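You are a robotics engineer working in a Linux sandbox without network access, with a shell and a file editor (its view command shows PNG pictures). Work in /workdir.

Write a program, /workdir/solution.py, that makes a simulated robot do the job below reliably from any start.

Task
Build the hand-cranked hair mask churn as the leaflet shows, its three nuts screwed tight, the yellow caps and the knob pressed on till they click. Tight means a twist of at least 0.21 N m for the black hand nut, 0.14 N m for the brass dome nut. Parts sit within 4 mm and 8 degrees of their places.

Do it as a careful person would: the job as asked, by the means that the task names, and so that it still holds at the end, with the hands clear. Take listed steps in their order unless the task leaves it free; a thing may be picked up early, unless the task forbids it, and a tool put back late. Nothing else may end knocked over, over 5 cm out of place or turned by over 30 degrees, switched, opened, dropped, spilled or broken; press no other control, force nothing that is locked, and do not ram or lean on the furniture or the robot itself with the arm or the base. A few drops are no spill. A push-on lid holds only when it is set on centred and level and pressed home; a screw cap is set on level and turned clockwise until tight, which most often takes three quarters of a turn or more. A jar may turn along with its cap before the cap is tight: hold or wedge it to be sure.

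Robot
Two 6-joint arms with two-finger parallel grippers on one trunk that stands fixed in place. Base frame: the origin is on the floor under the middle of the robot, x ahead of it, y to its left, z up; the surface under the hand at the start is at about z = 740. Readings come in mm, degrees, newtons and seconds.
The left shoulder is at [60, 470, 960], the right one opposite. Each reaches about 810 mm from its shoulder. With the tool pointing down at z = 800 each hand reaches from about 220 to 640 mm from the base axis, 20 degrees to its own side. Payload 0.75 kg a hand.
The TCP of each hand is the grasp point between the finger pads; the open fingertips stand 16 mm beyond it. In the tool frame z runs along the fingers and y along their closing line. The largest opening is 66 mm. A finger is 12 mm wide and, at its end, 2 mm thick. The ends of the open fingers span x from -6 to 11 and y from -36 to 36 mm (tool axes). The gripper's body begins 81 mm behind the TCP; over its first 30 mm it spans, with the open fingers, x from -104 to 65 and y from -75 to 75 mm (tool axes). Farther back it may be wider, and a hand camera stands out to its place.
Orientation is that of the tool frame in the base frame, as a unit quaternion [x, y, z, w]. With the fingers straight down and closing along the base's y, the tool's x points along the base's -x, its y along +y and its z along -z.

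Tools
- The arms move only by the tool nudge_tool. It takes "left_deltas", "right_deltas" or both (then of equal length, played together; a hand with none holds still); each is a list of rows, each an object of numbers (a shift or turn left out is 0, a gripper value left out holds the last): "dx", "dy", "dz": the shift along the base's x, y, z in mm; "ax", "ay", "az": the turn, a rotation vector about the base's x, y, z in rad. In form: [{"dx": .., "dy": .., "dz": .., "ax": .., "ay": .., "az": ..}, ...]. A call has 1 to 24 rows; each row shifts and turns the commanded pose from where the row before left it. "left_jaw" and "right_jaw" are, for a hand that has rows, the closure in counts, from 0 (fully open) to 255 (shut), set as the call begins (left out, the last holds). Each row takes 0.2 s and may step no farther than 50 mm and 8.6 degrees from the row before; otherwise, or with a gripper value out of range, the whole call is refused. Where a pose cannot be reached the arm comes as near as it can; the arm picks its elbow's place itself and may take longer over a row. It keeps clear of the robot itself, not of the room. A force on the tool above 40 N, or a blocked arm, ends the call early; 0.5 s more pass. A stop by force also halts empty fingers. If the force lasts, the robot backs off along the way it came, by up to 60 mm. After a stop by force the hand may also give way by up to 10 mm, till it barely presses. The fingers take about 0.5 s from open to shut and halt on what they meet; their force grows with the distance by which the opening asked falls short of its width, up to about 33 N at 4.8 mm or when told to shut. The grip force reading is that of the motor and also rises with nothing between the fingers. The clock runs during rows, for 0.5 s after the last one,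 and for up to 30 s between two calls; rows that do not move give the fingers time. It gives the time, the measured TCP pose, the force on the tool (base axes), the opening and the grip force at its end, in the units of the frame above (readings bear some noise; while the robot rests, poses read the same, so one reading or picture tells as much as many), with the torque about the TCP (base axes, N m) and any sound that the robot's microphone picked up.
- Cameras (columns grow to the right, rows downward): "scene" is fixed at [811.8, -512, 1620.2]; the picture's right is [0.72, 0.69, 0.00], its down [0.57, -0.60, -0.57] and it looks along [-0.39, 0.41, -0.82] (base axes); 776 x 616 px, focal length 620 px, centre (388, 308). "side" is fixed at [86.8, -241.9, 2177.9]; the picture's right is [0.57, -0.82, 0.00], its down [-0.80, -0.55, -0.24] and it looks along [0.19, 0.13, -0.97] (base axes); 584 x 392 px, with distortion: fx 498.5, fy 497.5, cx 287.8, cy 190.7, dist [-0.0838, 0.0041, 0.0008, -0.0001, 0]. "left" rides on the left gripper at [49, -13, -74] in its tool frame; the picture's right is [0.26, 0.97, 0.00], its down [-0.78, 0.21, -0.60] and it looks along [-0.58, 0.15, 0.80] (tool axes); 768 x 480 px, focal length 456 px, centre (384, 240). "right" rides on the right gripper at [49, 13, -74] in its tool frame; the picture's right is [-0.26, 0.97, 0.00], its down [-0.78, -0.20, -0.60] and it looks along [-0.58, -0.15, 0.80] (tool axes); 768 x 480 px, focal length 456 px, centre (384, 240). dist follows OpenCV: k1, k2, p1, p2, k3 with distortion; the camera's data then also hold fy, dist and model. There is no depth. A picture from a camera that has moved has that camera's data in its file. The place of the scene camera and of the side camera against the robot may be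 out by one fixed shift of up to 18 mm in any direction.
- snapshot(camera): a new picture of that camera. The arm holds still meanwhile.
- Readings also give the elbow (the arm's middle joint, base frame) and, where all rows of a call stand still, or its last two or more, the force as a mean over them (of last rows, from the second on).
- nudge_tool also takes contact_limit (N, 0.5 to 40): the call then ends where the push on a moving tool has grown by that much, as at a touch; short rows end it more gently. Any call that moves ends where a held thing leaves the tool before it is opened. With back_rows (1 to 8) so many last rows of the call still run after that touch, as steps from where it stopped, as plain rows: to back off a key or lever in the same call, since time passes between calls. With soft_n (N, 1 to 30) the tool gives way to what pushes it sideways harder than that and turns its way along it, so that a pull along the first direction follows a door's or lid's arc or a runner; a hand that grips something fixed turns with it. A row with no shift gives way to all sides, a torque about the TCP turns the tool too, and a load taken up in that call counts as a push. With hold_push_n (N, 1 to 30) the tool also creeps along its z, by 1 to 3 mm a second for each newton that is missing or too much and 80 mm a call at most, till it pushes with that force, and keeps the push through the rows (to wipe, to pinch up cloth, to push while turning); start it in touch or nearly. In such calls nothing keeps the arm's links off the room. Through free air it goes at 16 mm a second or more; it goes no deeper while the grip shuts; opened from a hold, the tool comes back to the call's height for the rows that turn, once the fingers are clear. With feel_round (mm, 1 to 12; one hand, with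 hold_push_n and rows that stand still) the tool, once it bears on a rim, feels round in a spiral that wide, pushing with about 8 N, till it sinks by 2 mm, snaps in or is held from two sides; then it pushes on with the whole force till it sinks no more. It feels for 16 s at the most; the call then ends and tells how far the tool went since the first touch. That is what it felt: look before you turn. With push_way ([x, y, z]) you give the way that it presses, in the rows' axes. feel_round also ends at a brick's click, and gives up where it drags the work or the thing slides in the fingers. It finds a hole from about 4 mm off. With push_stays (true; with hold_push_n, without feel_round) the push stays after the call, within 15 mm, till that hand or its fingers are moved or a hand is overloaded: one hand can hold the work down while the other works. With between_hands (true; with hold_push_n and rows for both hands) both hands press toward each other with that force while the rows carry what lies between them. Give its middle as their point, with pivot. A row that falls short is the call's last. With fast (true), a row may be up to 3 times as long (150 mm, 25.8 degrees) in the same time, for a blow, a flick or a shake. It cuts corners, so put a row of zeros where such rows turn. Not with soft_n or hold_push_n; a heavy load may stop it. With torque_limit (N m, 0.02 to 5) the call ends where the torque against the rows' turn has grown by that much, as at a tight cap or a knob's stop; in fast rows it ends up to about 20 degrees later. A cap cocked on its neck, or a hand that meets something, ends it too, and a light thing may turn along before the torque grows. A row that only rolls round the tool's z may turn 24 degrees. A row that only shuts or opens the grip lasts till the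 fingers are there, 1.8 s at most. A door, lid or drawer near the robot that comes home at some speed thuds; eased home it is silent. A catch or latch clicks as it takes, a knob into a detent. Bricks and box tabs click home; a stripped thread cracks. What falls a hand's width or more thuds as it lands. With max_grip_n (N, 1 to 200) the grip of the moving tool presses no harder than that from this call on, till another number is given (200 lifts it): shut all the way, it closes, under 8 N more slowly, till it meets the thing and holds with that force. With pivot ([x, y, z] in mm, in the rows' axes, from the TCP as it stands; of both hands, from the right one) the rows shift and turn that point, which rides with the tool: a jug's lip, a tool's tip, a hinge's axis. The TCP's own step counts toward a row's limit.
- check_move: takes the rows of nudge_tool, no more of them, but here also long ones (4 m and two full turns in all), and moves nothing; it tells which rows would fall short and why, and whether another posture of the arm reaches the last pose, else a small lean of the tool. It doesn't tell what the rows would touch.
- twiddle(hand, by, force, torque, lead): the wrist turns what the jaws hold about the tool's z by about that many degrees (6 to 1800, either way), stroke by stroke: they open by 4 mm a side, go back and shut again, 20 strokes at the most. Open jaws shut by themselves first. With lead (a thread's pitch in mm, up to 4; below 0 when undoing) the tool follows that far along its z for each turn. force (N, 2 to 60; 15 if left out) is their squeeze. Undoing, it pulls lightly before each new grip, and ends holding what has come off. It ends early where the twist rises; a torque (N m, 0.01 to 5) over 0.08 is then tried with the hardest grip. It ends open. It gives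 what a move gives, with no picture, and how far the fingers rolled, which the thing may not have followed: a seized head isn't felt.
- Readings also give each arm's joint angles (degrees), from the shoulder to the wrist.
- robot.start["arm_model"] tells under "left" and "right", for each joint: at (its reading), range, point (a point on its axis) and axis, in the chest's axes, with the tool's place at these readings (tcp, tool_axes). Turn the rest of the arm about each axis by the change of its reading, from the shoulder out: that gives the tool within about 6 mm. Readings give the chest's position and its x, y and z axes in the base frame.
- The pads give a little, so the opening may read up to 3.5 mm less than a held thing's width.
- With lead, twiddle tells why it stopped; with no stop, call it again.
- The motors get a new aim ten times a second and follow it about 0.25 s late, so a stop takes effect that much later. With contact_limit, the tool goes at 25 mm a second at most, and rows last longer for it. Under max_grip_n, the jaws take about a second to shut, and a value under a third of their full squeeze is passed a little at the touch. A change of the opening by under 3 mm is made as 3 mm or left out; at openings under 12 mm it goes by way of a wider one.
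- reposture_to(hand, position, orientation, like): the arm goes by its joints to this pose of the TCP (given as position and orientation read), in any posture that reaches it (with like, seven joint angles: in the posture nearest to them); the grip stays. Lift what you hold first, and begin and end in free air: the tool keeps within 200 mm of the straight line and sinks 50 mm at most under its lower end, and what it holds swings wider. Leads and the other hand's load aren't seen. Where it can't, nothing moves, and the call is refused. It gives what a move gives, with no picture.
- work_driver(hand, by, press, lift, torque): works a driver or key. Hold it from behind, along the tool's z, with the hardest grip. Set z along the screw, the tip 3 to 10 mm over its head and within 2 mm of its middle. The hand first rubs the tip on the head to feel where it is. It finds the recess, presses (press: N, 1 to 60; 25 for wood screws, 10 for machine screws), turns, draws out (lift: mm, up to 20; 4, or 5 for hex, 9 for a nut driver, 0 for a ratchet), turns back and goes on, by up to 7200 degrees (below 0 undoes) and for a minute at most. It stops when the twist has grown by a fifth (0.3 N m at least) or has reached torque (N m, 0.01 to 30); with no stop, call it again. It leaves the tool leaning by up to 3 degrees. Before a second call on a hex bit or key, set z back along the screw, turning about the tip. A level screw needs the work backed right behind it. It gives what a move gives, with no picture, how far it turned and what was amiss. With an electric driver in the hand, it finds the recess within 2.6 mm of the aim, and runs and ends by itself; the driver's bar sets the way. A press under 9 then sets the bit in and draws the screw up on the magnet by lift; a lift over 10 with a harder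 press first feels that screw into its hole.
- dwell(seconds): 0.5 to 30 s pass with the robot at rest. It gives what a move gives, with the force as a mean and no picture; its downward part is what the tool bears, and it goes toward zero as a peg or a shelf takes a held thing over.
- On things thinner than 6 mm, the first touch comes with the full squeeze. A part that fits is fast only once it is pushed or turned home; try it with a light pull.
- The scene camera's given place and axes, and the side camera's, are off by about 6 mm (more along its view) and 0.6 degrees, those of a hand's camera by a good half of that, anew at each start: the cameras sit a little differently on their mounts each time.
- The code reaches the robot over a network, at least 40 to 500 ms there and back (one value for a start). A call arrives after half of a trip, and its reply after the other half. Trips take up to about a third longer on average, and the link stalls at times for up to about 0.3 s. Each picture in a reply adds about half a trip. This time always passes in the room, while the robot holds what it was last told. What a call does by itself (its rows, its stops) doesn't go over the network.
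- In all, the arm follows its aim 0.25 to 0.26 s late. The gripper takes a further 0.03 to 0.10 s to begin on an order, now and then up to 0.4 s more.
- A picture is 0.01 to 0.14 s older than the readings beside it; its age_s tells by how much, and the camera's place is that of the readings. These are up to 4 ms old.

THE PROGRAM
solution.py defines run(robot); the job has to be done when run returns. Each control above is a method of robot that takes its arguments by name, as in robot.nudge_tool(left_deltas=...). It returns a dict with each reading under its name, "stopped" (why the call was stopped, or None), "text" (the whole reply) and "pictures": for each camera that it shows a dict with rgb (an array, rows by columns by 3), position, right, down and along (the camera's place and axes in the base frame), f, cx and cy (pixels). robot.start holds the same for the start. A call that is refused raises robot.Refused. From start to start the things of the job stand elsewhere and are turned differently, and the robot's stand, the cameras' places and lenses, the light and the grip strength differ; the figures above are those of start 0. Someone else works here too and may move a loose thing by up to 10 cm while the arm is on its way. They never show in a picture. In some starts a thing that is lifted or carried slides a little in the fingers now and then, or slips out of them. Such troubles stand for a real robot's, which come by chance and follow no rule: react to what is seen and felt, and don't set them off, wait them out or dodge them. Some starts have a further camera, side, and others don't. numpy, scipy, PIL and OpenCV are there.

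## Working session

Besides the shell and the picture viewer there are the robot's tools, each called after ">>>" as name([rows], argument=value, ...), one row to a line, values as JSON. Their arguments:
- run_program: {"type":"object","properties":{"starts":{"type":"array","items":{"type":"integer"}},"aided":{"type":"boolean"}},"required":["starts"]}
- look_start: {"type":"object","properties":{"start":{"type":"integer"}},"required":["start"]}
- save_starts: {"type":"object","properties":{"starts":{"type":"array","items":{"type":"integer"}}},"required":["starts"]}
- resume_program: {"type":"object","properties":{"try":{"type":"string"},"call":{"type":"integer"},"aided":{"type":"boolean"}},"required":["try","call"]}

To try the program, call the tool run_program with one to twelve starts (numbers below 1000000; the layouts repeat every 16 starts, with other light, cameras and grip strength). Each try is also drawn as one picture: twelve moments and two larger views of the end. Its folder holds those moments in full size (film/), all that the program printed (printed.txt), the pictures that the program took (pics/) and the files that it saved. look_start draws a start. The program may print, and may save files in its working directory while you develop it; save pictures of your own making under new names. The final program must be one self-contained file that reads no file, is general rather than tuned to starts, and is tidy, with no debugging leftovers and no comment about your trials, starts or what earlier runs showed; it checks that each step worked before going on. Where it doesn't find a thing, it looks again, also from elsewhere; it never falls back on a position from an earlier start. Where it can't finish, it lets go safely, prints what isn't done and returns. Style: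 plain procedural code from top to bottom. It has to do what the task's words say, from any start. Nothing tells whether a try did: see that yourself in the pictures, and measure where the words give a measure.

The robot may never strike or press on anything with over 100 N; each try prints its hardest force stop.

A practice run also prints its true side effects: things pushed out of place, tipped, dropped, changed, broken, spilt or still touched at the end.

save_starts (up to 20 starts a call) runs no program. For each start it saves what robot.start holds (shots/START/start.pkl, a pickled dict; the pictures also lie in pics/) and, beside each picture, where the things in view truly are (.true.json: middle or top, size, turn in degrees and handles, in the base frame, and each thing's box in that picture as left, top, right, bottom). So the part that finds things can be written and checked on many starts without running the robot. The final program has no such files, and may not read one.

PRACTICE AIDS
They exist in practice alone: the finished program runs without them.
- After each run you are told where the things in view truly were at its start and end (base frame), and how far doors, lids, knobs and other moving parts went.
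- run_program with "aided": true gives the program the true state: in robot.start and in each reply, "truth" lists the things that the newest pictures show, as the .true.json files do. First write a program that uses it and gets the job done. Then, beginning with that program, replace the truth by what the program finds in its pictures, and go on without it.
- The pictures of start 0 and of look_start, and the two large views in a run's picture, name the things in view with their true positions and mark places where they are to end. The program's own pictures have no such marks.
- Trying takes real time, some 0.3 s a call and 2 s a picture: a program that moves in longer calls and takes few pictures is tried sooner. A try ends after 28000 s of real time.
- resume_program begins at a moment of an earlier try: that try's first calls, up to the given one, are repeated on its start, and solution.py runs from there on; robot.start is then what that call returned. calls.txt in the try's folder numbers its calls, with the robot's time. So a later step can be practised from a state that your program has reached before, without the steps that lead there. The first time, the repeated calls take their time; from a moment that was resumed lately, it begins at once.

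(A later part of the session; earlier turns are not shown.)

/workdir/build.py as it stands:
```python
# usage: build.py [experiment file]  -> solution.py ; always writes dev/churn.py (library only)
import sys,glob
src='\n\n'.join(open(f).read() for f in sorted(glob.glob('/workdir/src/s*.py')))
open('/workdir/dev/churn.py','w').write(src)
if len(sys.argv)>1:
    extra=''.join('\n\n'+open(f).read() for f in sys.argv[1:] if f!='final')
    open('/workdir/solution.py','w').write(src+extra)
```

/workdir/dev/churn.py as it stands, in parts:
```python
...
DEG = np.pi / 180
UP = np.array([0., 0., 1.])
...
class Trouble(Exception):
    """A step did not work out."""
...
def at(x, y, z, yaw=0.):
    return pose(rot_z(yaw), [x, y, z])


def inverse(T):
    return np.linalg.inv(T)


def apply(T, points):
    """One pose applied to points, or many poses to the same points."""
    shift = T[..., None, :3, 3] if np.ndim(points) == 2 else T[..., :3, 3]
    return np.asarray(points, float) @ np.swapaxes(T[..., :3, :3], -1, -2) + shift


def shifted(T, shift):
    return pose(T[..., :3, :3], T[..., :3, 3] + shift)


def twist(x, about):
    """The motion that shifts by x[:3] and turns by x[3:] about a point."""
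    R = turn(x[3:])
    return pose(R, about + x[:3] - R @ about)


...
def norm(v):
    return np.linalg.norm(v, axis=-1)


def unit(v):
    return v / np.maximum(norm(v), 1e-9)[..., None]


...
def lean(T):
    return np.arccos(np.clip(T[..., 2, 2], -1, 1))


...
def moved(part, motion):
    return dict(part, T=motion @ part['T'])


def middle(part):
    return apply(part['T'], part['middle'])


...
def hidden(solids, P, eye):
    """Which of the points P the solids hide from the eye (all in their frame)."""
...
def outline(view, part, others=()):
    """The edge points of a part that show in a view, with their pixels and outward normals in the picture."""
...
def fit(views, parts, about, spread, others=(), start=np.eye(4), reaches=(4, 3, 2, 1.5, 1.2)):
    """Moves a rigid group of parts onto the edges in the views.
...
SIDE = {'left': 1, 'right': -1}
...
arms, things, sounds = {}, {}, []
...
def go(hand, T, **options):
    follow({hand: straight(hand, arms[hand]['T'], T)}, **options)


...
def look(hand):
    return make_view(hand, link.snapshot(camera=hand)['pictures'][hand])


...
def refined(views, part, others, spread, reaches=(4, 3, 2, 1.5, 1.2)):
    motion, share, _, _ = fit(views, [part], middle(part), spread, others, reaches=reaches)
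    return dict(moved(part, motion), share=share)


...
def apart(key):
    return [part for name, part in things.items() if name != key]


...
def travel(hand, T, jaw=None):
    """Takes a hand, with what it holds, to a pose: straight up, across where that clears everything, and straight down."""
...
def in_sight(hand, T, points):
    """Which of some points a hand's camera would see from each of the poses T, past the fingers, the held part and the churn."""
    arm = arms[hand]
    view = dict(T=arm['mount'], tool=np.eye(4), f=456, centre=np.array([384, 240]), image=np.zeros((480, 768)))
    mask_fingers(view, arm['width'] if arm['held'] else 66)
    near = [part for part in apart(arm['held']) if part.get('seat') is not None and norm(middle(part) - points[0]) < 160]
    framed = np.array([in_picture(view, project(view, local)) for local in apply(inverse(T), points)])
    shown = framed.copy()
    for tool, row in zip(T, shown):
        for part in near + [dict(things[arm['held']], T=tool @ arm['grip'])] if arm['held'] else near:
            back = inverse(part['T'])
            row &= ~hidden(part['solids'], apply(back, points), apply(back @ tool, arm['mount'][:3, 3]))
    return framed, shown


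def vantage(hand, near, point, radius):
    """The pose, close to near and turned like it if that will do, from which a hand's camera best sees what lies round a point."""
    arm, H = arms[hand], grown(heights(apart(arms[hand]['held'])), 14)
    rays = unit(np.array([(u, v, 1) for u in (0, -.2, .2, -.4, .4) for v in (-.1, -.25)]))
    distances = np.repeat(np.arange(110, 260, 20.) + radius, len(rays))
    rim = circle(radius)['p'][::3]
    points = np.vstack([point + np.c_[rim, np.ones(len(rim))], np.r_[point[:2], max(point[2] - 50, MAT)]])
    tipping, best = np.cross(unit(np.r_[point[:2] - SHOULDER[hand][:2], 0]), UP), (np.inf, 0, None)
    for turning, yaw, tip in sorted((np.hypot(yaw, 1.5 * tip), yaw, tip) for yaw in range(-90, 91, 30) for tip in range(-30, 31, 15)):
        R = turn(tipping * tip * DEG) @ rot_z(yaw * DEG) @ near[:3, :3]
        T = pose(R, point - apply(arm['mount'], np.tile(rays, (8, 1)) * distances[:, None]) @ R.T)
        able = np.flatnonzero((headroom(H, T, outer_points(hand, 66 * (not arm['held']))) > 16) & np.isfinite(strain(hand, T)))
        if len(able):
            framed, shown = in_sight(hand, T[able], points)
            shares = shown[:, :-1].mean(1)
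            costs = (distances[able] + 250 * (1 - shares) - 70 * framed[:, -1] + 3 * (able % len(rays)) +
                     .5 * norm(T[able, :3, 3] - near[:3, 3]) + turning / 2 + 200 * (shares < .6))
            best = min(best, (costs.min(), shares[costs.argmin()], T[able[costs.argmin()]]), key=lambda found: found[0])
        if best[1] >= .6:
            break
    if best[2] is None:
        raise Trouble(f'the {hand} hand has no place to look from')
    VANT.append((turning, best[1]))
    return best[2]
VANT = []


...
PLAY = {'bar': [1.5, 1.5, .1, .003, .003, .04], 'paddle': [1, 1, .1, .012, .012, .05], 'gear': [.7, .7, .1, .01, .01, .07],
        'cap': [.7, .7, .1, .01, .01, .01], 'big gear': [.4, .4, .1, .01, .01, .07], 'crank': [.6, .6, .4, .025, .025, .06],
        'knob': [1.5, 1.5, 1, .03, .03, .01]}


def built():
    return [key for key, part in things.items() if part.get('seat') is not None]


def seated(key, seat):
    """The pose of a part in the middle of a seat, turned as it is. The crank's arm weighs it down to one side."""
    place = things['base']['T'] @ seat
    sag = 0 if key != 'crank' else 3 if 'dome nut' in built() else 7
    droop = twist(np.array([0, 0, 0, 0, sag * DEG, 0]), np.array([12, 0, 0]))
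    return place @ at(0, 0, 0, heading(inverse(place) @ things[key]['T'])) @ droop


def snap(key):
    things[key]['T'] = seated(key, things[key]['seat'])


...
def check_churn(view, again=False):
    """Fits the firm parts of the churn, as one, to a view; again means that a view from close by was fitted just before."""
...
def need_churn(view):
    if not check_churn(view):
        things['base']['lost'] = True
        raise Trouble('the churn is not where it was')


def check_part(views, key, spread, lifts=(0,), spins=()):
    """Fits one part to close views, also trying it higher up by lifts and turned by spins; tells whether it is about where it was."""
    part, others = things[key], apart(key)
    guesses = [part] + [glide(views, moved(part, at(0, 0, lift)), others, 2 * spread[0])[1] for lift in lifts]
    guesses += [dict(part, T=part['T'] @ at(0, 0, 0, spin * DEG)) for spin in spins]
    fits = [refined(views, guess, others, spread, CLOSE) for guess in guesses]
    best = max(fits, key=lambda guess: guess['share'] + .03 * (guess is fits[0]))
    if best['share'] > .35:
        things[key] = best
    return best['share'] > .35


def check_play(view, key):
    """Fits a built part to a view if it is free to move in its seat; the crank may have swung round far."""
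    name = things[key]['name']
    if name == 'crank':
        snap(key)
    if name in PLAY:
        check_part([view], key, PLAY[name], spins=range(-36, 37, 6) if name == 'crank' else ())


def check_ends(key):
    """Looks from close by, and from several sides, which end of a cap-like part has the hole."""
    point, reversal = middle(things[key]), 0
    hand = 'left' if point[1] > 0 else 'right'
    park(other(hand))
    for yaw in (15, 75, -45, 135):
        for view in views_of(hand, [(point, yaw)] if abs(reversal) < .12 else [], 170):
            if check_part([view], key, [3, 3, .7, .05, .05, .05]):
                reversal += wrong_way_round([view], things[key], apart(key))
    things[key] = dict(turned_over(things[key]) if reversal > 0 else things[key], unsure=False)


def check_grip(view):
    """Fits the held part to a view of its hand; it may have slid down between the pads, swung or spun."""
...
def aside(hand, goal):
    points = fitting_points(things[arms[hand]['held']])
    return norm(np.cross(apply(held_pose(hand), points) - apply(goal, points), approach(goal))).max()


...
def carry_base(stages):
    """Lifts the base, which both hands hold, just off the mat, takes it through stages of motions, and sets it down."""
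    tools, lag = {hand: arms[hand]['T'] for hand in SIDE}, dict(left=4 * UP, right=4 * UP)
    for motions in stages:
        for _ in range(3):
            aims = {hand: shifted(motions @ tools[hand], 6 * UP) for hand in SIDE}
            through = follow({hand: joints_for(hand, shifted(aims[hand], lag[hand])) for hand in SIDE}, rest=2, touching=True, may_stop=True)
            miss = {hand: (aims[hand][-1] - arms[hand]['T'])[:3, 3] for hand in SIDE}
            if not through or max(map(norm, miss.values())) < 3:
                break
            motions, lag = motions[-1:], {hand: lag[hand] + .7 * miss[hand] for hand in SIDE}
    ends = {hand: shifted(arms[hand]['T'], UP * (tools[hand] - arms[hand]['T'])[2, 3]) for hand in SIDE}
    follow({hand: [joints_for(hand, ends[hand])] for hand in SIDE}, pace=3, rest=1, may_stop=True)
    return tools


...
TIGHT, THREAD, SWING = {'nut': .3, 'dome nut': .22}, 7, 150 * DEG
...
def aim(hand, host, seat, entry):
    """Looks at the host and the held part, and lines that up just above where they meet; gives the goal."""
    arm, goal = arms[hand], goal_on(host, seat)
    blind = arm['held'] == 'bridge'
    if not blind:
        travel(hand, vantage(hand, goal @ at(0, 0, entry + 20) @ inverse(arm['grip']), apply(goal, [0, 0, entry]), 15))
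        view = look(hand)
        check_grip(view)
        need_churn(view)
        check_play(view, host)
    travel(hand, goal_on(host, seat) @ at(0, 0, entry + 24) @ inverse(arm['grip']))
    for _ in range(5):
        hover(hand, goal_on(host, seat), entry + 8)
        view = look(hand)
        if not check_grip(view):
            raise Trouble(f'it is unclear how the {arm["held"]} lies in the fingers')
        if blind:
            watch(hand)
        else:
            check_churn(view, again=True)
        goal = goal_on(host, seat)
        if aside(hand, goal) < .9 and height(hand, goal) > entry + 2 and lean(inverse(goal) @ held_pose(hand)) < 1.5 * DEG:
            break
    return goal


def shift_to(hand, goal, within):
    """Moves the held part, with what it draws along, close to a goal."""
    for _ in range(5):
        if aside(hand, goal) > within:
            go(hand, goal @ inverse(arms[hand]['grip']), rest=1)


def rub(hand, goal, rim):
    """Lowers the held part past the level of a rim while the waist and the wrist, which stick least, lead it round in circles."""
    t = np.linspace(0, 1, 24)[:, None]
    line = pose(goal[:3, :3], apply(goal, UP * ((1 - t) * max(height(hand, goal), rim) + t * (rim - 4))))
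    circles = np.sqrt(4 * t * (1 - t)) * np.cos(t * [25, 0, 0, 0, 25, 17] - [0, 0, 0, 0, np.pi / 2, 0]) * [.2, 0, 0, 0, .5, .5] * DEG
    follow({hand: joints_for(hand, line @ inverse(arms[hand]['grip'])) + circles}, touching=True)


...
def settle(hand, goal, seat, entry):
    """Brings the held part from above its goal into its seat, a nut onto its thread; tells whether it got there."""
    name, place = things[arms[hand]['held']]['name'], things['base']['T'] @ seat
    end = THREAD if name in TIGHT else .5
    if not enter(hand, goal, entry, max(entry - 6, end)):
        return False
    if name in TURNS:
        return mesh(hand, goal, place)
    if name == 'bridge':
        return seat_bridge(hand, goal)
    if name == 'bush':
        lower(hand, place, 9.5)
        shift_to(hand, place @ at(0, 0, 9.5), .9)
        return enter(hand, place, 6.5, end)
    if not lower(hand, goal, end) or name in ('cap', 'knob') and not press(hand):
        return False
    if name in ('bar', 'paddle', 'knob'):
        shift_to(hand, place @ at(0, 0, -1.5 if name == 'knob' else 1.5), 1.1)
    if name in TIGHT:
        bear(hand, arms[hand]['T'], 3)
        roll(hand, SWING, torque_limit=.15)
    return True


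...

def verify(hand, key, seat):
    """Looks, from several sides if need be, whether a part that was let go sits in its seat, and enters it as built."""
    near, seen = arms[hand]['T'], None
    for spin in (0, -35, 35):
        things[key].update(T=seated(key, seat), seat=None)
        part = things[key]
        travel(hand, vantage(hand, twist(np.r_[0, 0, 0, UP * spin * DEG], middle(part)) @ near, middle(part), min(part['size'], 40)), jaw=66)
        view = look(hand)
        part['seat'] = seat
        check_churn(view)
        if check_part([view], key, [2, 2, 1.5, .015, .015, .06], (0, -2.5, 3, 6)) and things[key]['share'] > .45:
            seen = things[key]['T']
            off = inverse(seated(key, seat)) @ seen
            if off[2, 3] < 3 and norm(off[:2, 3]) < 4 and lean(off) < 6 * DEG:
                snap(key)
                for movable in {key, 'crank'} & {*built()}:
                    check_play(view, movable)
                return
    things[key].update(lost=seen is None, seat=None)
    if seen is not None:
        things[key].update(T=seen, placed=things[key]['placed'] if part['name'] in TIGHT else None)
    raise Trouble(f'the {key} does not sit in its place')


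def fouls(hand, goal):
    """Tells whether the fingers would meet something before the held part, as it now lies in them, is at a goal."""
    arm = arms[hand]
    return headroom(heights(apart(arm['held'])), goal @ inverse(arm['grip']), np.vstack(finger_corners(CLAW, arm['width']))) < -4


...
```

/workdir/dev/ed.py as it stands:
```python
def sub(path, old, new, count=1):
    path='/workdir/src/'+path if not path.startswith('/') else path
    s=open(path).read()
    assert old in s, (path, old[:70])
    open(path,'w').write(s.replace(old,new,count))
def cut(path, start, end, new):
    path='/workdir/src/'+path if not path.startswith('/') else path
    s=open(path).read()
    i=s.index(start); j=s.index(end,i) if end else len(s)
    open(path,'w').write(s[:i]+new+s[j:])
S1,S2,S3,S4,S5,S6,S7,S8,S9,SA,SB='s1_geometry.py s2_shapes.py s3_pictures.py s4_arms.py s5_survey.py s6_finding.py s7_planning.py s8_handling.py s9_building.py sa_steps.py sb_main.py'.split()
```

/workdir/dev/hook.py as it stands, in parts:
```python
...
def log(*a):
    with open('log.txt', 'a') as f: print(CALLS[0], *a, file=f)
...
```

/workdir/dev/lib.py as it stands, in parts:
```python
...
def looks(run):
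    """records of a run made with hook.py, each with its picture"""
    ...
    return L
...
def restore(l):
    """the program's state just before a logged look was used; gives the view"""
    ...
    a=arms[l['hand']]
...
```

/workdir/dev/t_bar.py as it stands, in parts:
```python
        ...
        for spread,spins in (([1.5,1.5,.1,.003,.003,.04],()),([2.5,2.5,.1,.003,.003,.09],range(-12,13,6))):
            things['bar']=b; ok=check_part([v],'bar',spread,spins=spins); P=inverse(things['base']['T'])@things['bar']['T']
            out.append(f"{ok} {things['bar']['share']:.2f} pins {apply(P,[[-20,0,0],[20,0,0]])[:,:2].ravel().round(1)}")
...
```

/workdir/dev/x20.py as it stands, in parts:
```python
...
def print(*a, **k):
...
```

View /tmp/a.png

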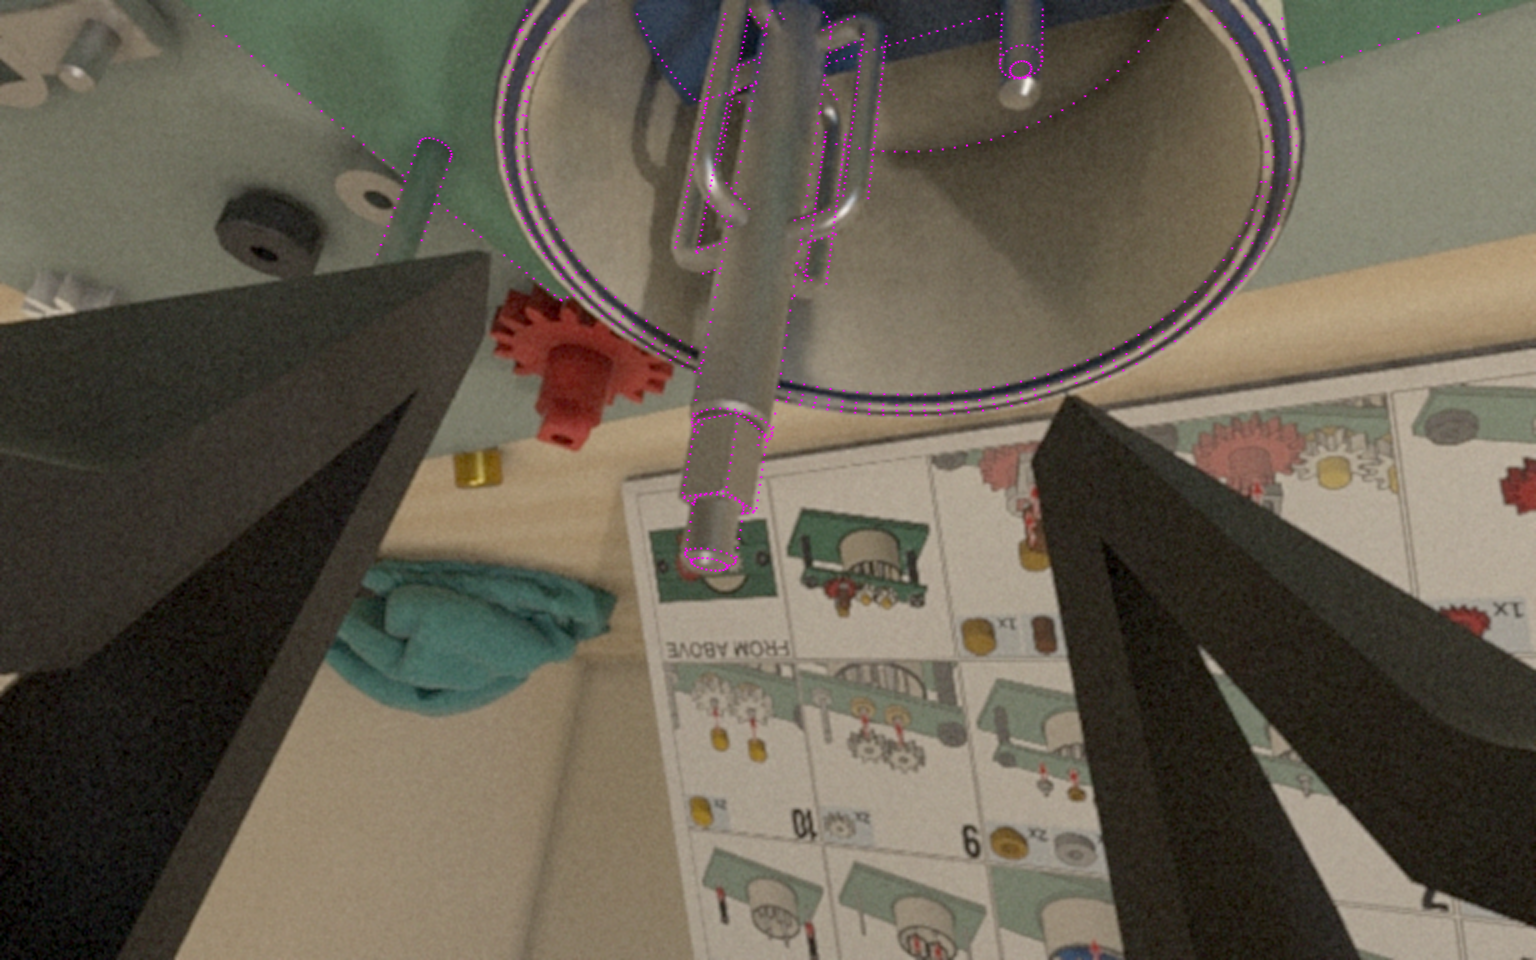

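```bash
cd /workdir/dev; export OMP_NUM_THREADS=1; python3 - <<'E'
from ed import *
sub(S7,'''    VANT.append((turning, best[1]))
''','')
sub(S7,'''VANT = []
''','''

def close_views(hand, near, point, radius):
    """One view after another of what lies round a point: first from near, then from either side."""
    for spin in (0, -35, 35):
        travel(hand, vantage(hand, twist(np.r_[0, 0, 0, UP * spin * DEG], point) @ near, point, radius), jaw=66)
        yield look(hand)
''')
sub(S7,'''    for tool, row in zip(T, shown):''','''    for tool, seen in zip(T, shown):''')
sub(S7,'''            row &= ~hidden(''','''            seen &= ~hidden(''')
sub(S6,'''    motion, share, _, _ = fit(views, [part], middle(part), spread, others, reaches=reaches)
    return dict(moved(part, motion), share=share)''','''    motion, share, count, _ = fit(views, [part], middle(part), spread, others, reaches=reaches)
    return dict(moved(part, motion), share=share * (count > 15))''')
sub(S8,'''        'knob': [1.5, 1.5, 1, .03, .03, .01]}
''','''        'knob': [1.5, 1.5, 1, .03, .03, .01]}
# The crank may have swung round far, and so may the bar about one of its pins.
SWINGS = {'crank': [at(0, 0, 0, a * DEG) for a in range(-36, 37, 6)],
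          'bar': [at(0, x * a * DEG, 0, a * DEG) for a in range(-16, 17, 4) for x in (-20, 20)]}
''')
sub(S8,'''lifts=(0,), spins=()):
    """Fits one part to close views, also trying it higher up by lifts and turned by spins; tells whether it is about where it was."""''','''lifts=(0,), swings=()):
    """Fits one part to close views, also trying it higher up by lifts and moved by swings; tells whether it is about where it was."""''')
sub(S8,'''    guesses += [dict(part, T=part['T'] @ at(0, 0, 0, spin * DEG)) for spin in spins]''','''    guesses += [dict(part, T=part['T'] @ swing) for swing in swings]''')
cut(S8,'def check_play(','def check_ends','''def check_play(view, key):
    """Fits a built part to a view if it is free to move in its seat; tells whether it is there."""
    name = things[key]['name']
    if name == 'crank':
        snap(key)
    return name not in PLAY or check_part([view], key, PLAY[name], swings=SWINGS.get(name, ()))


''')
sub(S9,'''    """Lifts the base, which both hands hold, just off the mat, takes it through stages of motions, and sets it down."""
    tools, lag = {hand: arms[hand]['T'] for hand in SIDE}, dict(left=4 * UP, right=4 * UP)''','''    """Lifts the base, which both hands hold, off the mat, takes it through stages of motions, and sets it down."""
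    tools, lag = {hand: arms[hand]['T'] for hand in SIDE}, dict(left=7 * UP, right=7 * UP)''')
sub(S9,'''tools[hand], 6 * UP)''','''tools[hand], 13 * UP)''')
sub(SA,'''        travel(hand, vantage(hand, goal @ at(0, 0, entry + 20) @ inverse(arm['grip']), apply(goal, [0, 0, entry]), 15))
        view = look(hand)
        check_grip(view)
        need_churn(view)
        check_play(view, host)
''','''        for view in close_views(hand, goal @ at(0, 0, entry + 20) @ inverse(arm['grip']), apply(goal, [0, 0, entry]), 15):
            check_grip(view)
            if check_churn(view) and check_play(view, host):
                break
        else:
            need_churn(view)
            raise Trouble(f'the {host} is not in its place')
''')
cut(SA,'def shift_to(','def rub(','''def shift_to(hand, goal, within):
    """Draws the held part, with what it sits on, close to a goal; tells whether it followed."""
    T, beyond = goal @ inverse(arms[hand]['grip']), np.zeros(3)
    for _ in range(4):
        if aside(hand, goal) > within:
            go(hand, shifted(T, beyond), rest=1, touching=True)
            beyond += np.clip((T - arms[hand]['T'])[:3, 3], -2.5, 2.5)
    return aside(hand, goal) < within + 1.3


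''')
sub(SA,'''    if name in ('bar', 'paddle', 'knob'):
        shift_to(''','''    if name == 'paddle':
        return shift_to(hand, place @ at(0, 0, 1.5), 1.1)
    if name in ('bar', 'knob'):
        shift_to(''')
cut(SA,'def verify(','def fouls(','''def steep(hand, point):
    """A hand's pose, turned about a point if need be so that its camera looks well down."""
    T = arms[hand]['T']
    sight = (T @ arms[hand]['mount'])[:3, 2]
    return twist(np.r_[0, 0, 0, unit(np.cross(UP, sight)) * max(np.arccos(-sight[2]) - 62 * DEG, 0)], point) @ T


def shows_well(view, key):
    """Tells whether a part fits a view closely and other parts hide less than two thirds of it."""
    part = things[key]
    return part['share'] > .45 and 3 * len(outline(view, part, apart(key))['uv']) > len(outline(view, part)['uv'])


def verify(hand, key, seat):
    """Looks, from several sides if need be, whether a part that was let go sits in its seat, and enters it as built."""
    things[key]['T'], seen = seated(key, seat), None
    point, name = middle(things[key]), things[key]['name']
    for view in close_views(hand, steep(hand, point), point, min(things[key]['size'], 40)):
        things[key]['seat'] = seat
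        check_churn(view)
        if check_part([view], key, [2, 2, 1.5, .015, .015, .06], (0, -2.5, 3, 6)) and shows_well(view, key):
            seen = things[key]['T']
            off = inverse(seated(key, seat)) @ seen
            if off[2, 3] < 3 and norm(off[:2, 3]) < 4 and lean(off) < 6 * DEG:
                snap(key)
                for movable in {key, 'crank'} & {*built()}:
                    check_play(view, movable)
                return
        things[key].update(T=seated(key, seat), seat=None)
    things[key]['lost'] = seen is None
    if seen is not None:
        things[key].update(T=seen, placed=things[key]['placed'] if name in TIGHT else None)
    raise Trouble(f'the {key} does not sit in its place')


''')
E
python3 ../build.py; sed -i "s/for spread,spins in .*/for spread,spins in (([1.5,1.5,.1,.003,.003,.04],()),([1.5,1.5,.1,.003,.003,.04],SWINGS['bar'])):/; s/spins=spins/swings=spins/" t_bar.py; python3 t_bar.py 040_start54 040_start56 038_start18 037_start29 034_start0 035_start4; cat > t_ratio.py <<'E'
from lib import *
import re
R={}
for run in sys.argv[1:]:
    text=open(f'/workdir/runs/{run}/log.txt').read()
    calls={int(c):k for c,k in re.findall(r'^(\d+) verify (.*?) [01]\.\d+ mine',text,re.M)}
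    for l in looks(run):
        if l['call'] in calls:
            v=restore(l); k=calls[l['call']]; p=things[k]; a,b=len(outline(v,p,apart(k))['uv']),len(outline(v,p)['uv'])
            R.setdefault(p['name'],[]).append(f'{a/b:.2f}/{a}')
for k,r in R.items(): print(k,*sorted(r)[:8])
E
python3 t_ratio.py 040_start54 040_start56 038_start18 037_start23 037_start29 034_start0 036_start17 035_start4 033_start5 033_start12
```

```text
040_start54 152 176 True 0.54 pins [ 5.   0.9 44.9  0.5] True 0.54 pins [ 5.   0.9 44.9  0.5]
040_start54 179 111 True 0.52 pins [ 5.6 -2.6 45.6 -2.6] True 0.79 pins [ 4.3 -0.1 43.6 -8. ]
040_start56 152 3 False 0.71 pins [ 5.3 -0.9 45.3 -0.7] False 0.71 pins [ 5.3 -0.9 45.3 -0.7]
040_start56 162 179 True 0.76 pins [ 5.8 -0.7 45.8 -1. ] True 0.76 pins [ 5.8 -0.7 45.8 -1. ]
040_start56 177 174 True 0.80 pins [ 4.7 -0.5 44.7 -0.5] True 0.80 pins [ 4.7 -0.5 44.7 -0.5]
040_start56 190 61 True 0.63 pins [ 4.4 -0.7 44.4 -0.9] True 0.63 pins [ 4.4 -0.7 44.4 -0.9]
040_start56 213 42 True 0.72 pins [ 4.9 -0.  44.9  0.2] True 0.72 pins [ 4.9 -0.  44.9  0.2]
038_start18 159 276 True 0.65 pins [44.6  0.5  4.6  0.5] True 0.65 pins [44.6  0.5  4.6  0.5]
038_start18 185 103 True 0.70 pins [45.1  0.3  5.1  0.3] True 0.70 pins [45.1  0.3  5.1  0.3]
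038_start18 198 156 True 0.74 pins [45.3  0.3  5.3  0.1] True 0.74 pins [45.3  0.3  5.3  0.1]
038_start18 215 97 True 0.72 pins [44.1 -1.5  4.2 -0.6] True 0.72 pins [44.1 -1.5  4.2 -0.6]
037_start29 144 300 True 0.77 pins [45.4  0.8  5.4  0.9] True 0.77 pins [45.4  0.8  5.4  0.9]
037_start29 158 227 True 0.79 pins [45.9  1.9  5.9  1.9] True 0.79 pins [45.9  1.9  5.9  1.9]
037_start29 171 133 True 0.68 pins [45.8  1.9  5.8  2.2] True 0.68 pins [45.8  1.9  5.8  2.2]
037_start29 189 116 True 0.50 pins [45.2  1.1  5.2  1.5] True 0.50 pins [45.2  1.1  5.2  1.5]
034_start0 191 51 True 0.79 pins [ 5.7 -0.3 45.7 -0.1] True 0.83 pins [ 5.8 -3.1 45.6 -0. ]
034_start0 199 101 True 0.57 pins [ 5.9 -0.1 45.8 -0.1] True 0.57 pins [ 5.9 -0.1 45.8 -0.1]
034_start0 215 43 True 0.64 pins [ 5.  -0.6 45.  -0.3] True 0.64 pins [ 5.  -0.6 45.  -0.3]
035_start4 142 200 True 0.70 pins [ 5.1 -0.5 45.1 -0.7] True 0.70 pins [ 5.1 -0.5 45.1 -0.7]
035_start4 159 95 True 0.79 pins [ 4.9  0.6 44.9 -0.1] True 0.79 pins [ 4.9  0.6 44.9 -0.1]
035_start4 172 85 True 0.64 pins [ 4.9  0.1 44.9 -0.1] True 0.64 pins [ 4.9  0.1 44.9 -0.1]
035_start4 194 125 True 0.70 pins [ 5.  -0.1 45.   0.5] True 0.70 pins [ 5.  -0.1 45.   0.5]
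pot 1.00/413 1.00/494 1.00/548 1.00/556 1.00/558 1.00/559 1.00/577 1.00/583
bar 0.54/182 0.61/252 0.65/284 0.66/285 0.66/287 0.66/288 0.67/271 0.70/291
paddle 0.14/67 0.36/197 0.80/422 0.83/445 0.86/487 0.88/466 0.89/502 0.91/517
sleeve 0.90/170 0.90/171 0.90/171 0.90/171 0.90/171 0.90/171 0.91/172 0.91/172
bridge 0.80/349 0.81/389 0.81/397 0.84/462 0.85/485 0.86/428 0.89/545 0.90/513
nut 0.88/176 0.88/176 0.88/176 0.88/176 0.89/176 0.89/176 0.89/176 0.89/176
collar 0.77/114 0.81/124 0.82/126 0.82/127 0.83/129 0.84/129 0.86/130 0.88/130
bush 0.71/143 0.72/158 0.73/145 0.74/146 0.74/156 0.74/157 0.74/158 0.74/160
gear 0.86/155 0.86/174 0.87/157 0.88/158 0.90/174 0.90/186 0.91/170 0.91/170
cap 1.00/80 1.00/80 1.00/81 1.00/81 1.00/81 1.00/81 1.00/81 1.00/81
big gear 0.93/441 0.96/445 0.96/447 0.96/449 0.96/452 0.96/455 0.96/456 0.96/457
crank 0.91/365 0.92/371 0.92/377 0.92/382 0.92/388 0.92/394 0.93/377 0.93/405
dome nut 0.67/68 0.68/69 0.69/70 0.70/71 0.73/74 1.00/101 1.00/102
knob 1.00/123 1.00/123 1.00/124 1.00/124 1.00/124
```

```bash
cd /workdir; ls; ls src dev; wc -l src/*.py; cat dev/b.sh; cat build.py
```

```text
build.py
dev
pics
runs
shots
solution.py
src
start0
dev:
__pycache__
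b.sh
cal1.py
cal2.py
camu.py
churn.py
d_base.py
d_bridge.py
d_nut.py
d_nut2.py
d_small.py
dims.py
ed.py
ex.py
fing.py
hook.py
hook1.py
hook2.py
kin.py
l.sh
lib.py
models.py
old_trim.txt
plot.py
r.sh
s.sh
sheet.py
shs.py
src_031
src_033
src_034
t_axis.py
t_bar.py
t_cal.py
t_col.py
t_dry.py
t_find.py
t_flip.py
t_foul.py
t_fric.py
t_grip.py
t_k.py
t_map.py
t_mat.py
t_meas.py
t_mount.py
t_plan.py
t_plan2.py
t_ratio.py
t_reg.py
t_rep.py
t_sag.py
t_servo.py
t_slide.py
t_stat.py
t_stop.py
t_tmp.py
t_vant.py
v.py
vis.py
x10.py
x11.py
x12.py
x13.py
x14.py
x15.py
x16.py
x17.py
x20.py
x21.py
x22.py
x23.py
x24.py
x25.py
x26.py
x27.py
xlib.py
xput.py

src:
s1_geometry.py
s2_shapes.py
s3_pictures.py
s4_arms.py
s5_survey.py
s6_finding.py
s7_planning.py
s8_handling.py
s9_building.py
sa_steps.py
sb_main.py
    96 src/s1_geometry.py
   117 src/s2_shapes.py
   195 src/s3_pictures.py
   268 src/s4_arms.py
    46 src/s5_survey.py
   274 src/s6_finding.py
   278 src/s7_planning.py
   333 src/s8_handling.py
   102 src/s9_building.py
   353 src/sa_steps.py
    39 src/sb_main.py
  2101 total
#!/bin/sh
# usage: dev/b.sh main.py  -> dev build
cd /workdir && python3 build.py dev/hook.py dev/hook1.py dev/hook2.py "$@" && python3 -c "import solution; print('ok', solution.run)"
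# usage: build.py [experiment file]  -> solution.py ; always writes dev/churn.py (library only)
import sys,glob
src='\n\n'.join(open(f).read() for f in sorted(glob.glob('/workdir/src/s*.py')))
open('/workdir/dev/churn.py','w').write(src)
if len(sys.argv)>1:
    extra=''.join('\n\n'+open(f).read() for f in sys.argv[1:] if f!='final')
    open('/workdir/solution.py','w').write(src+extra)
```

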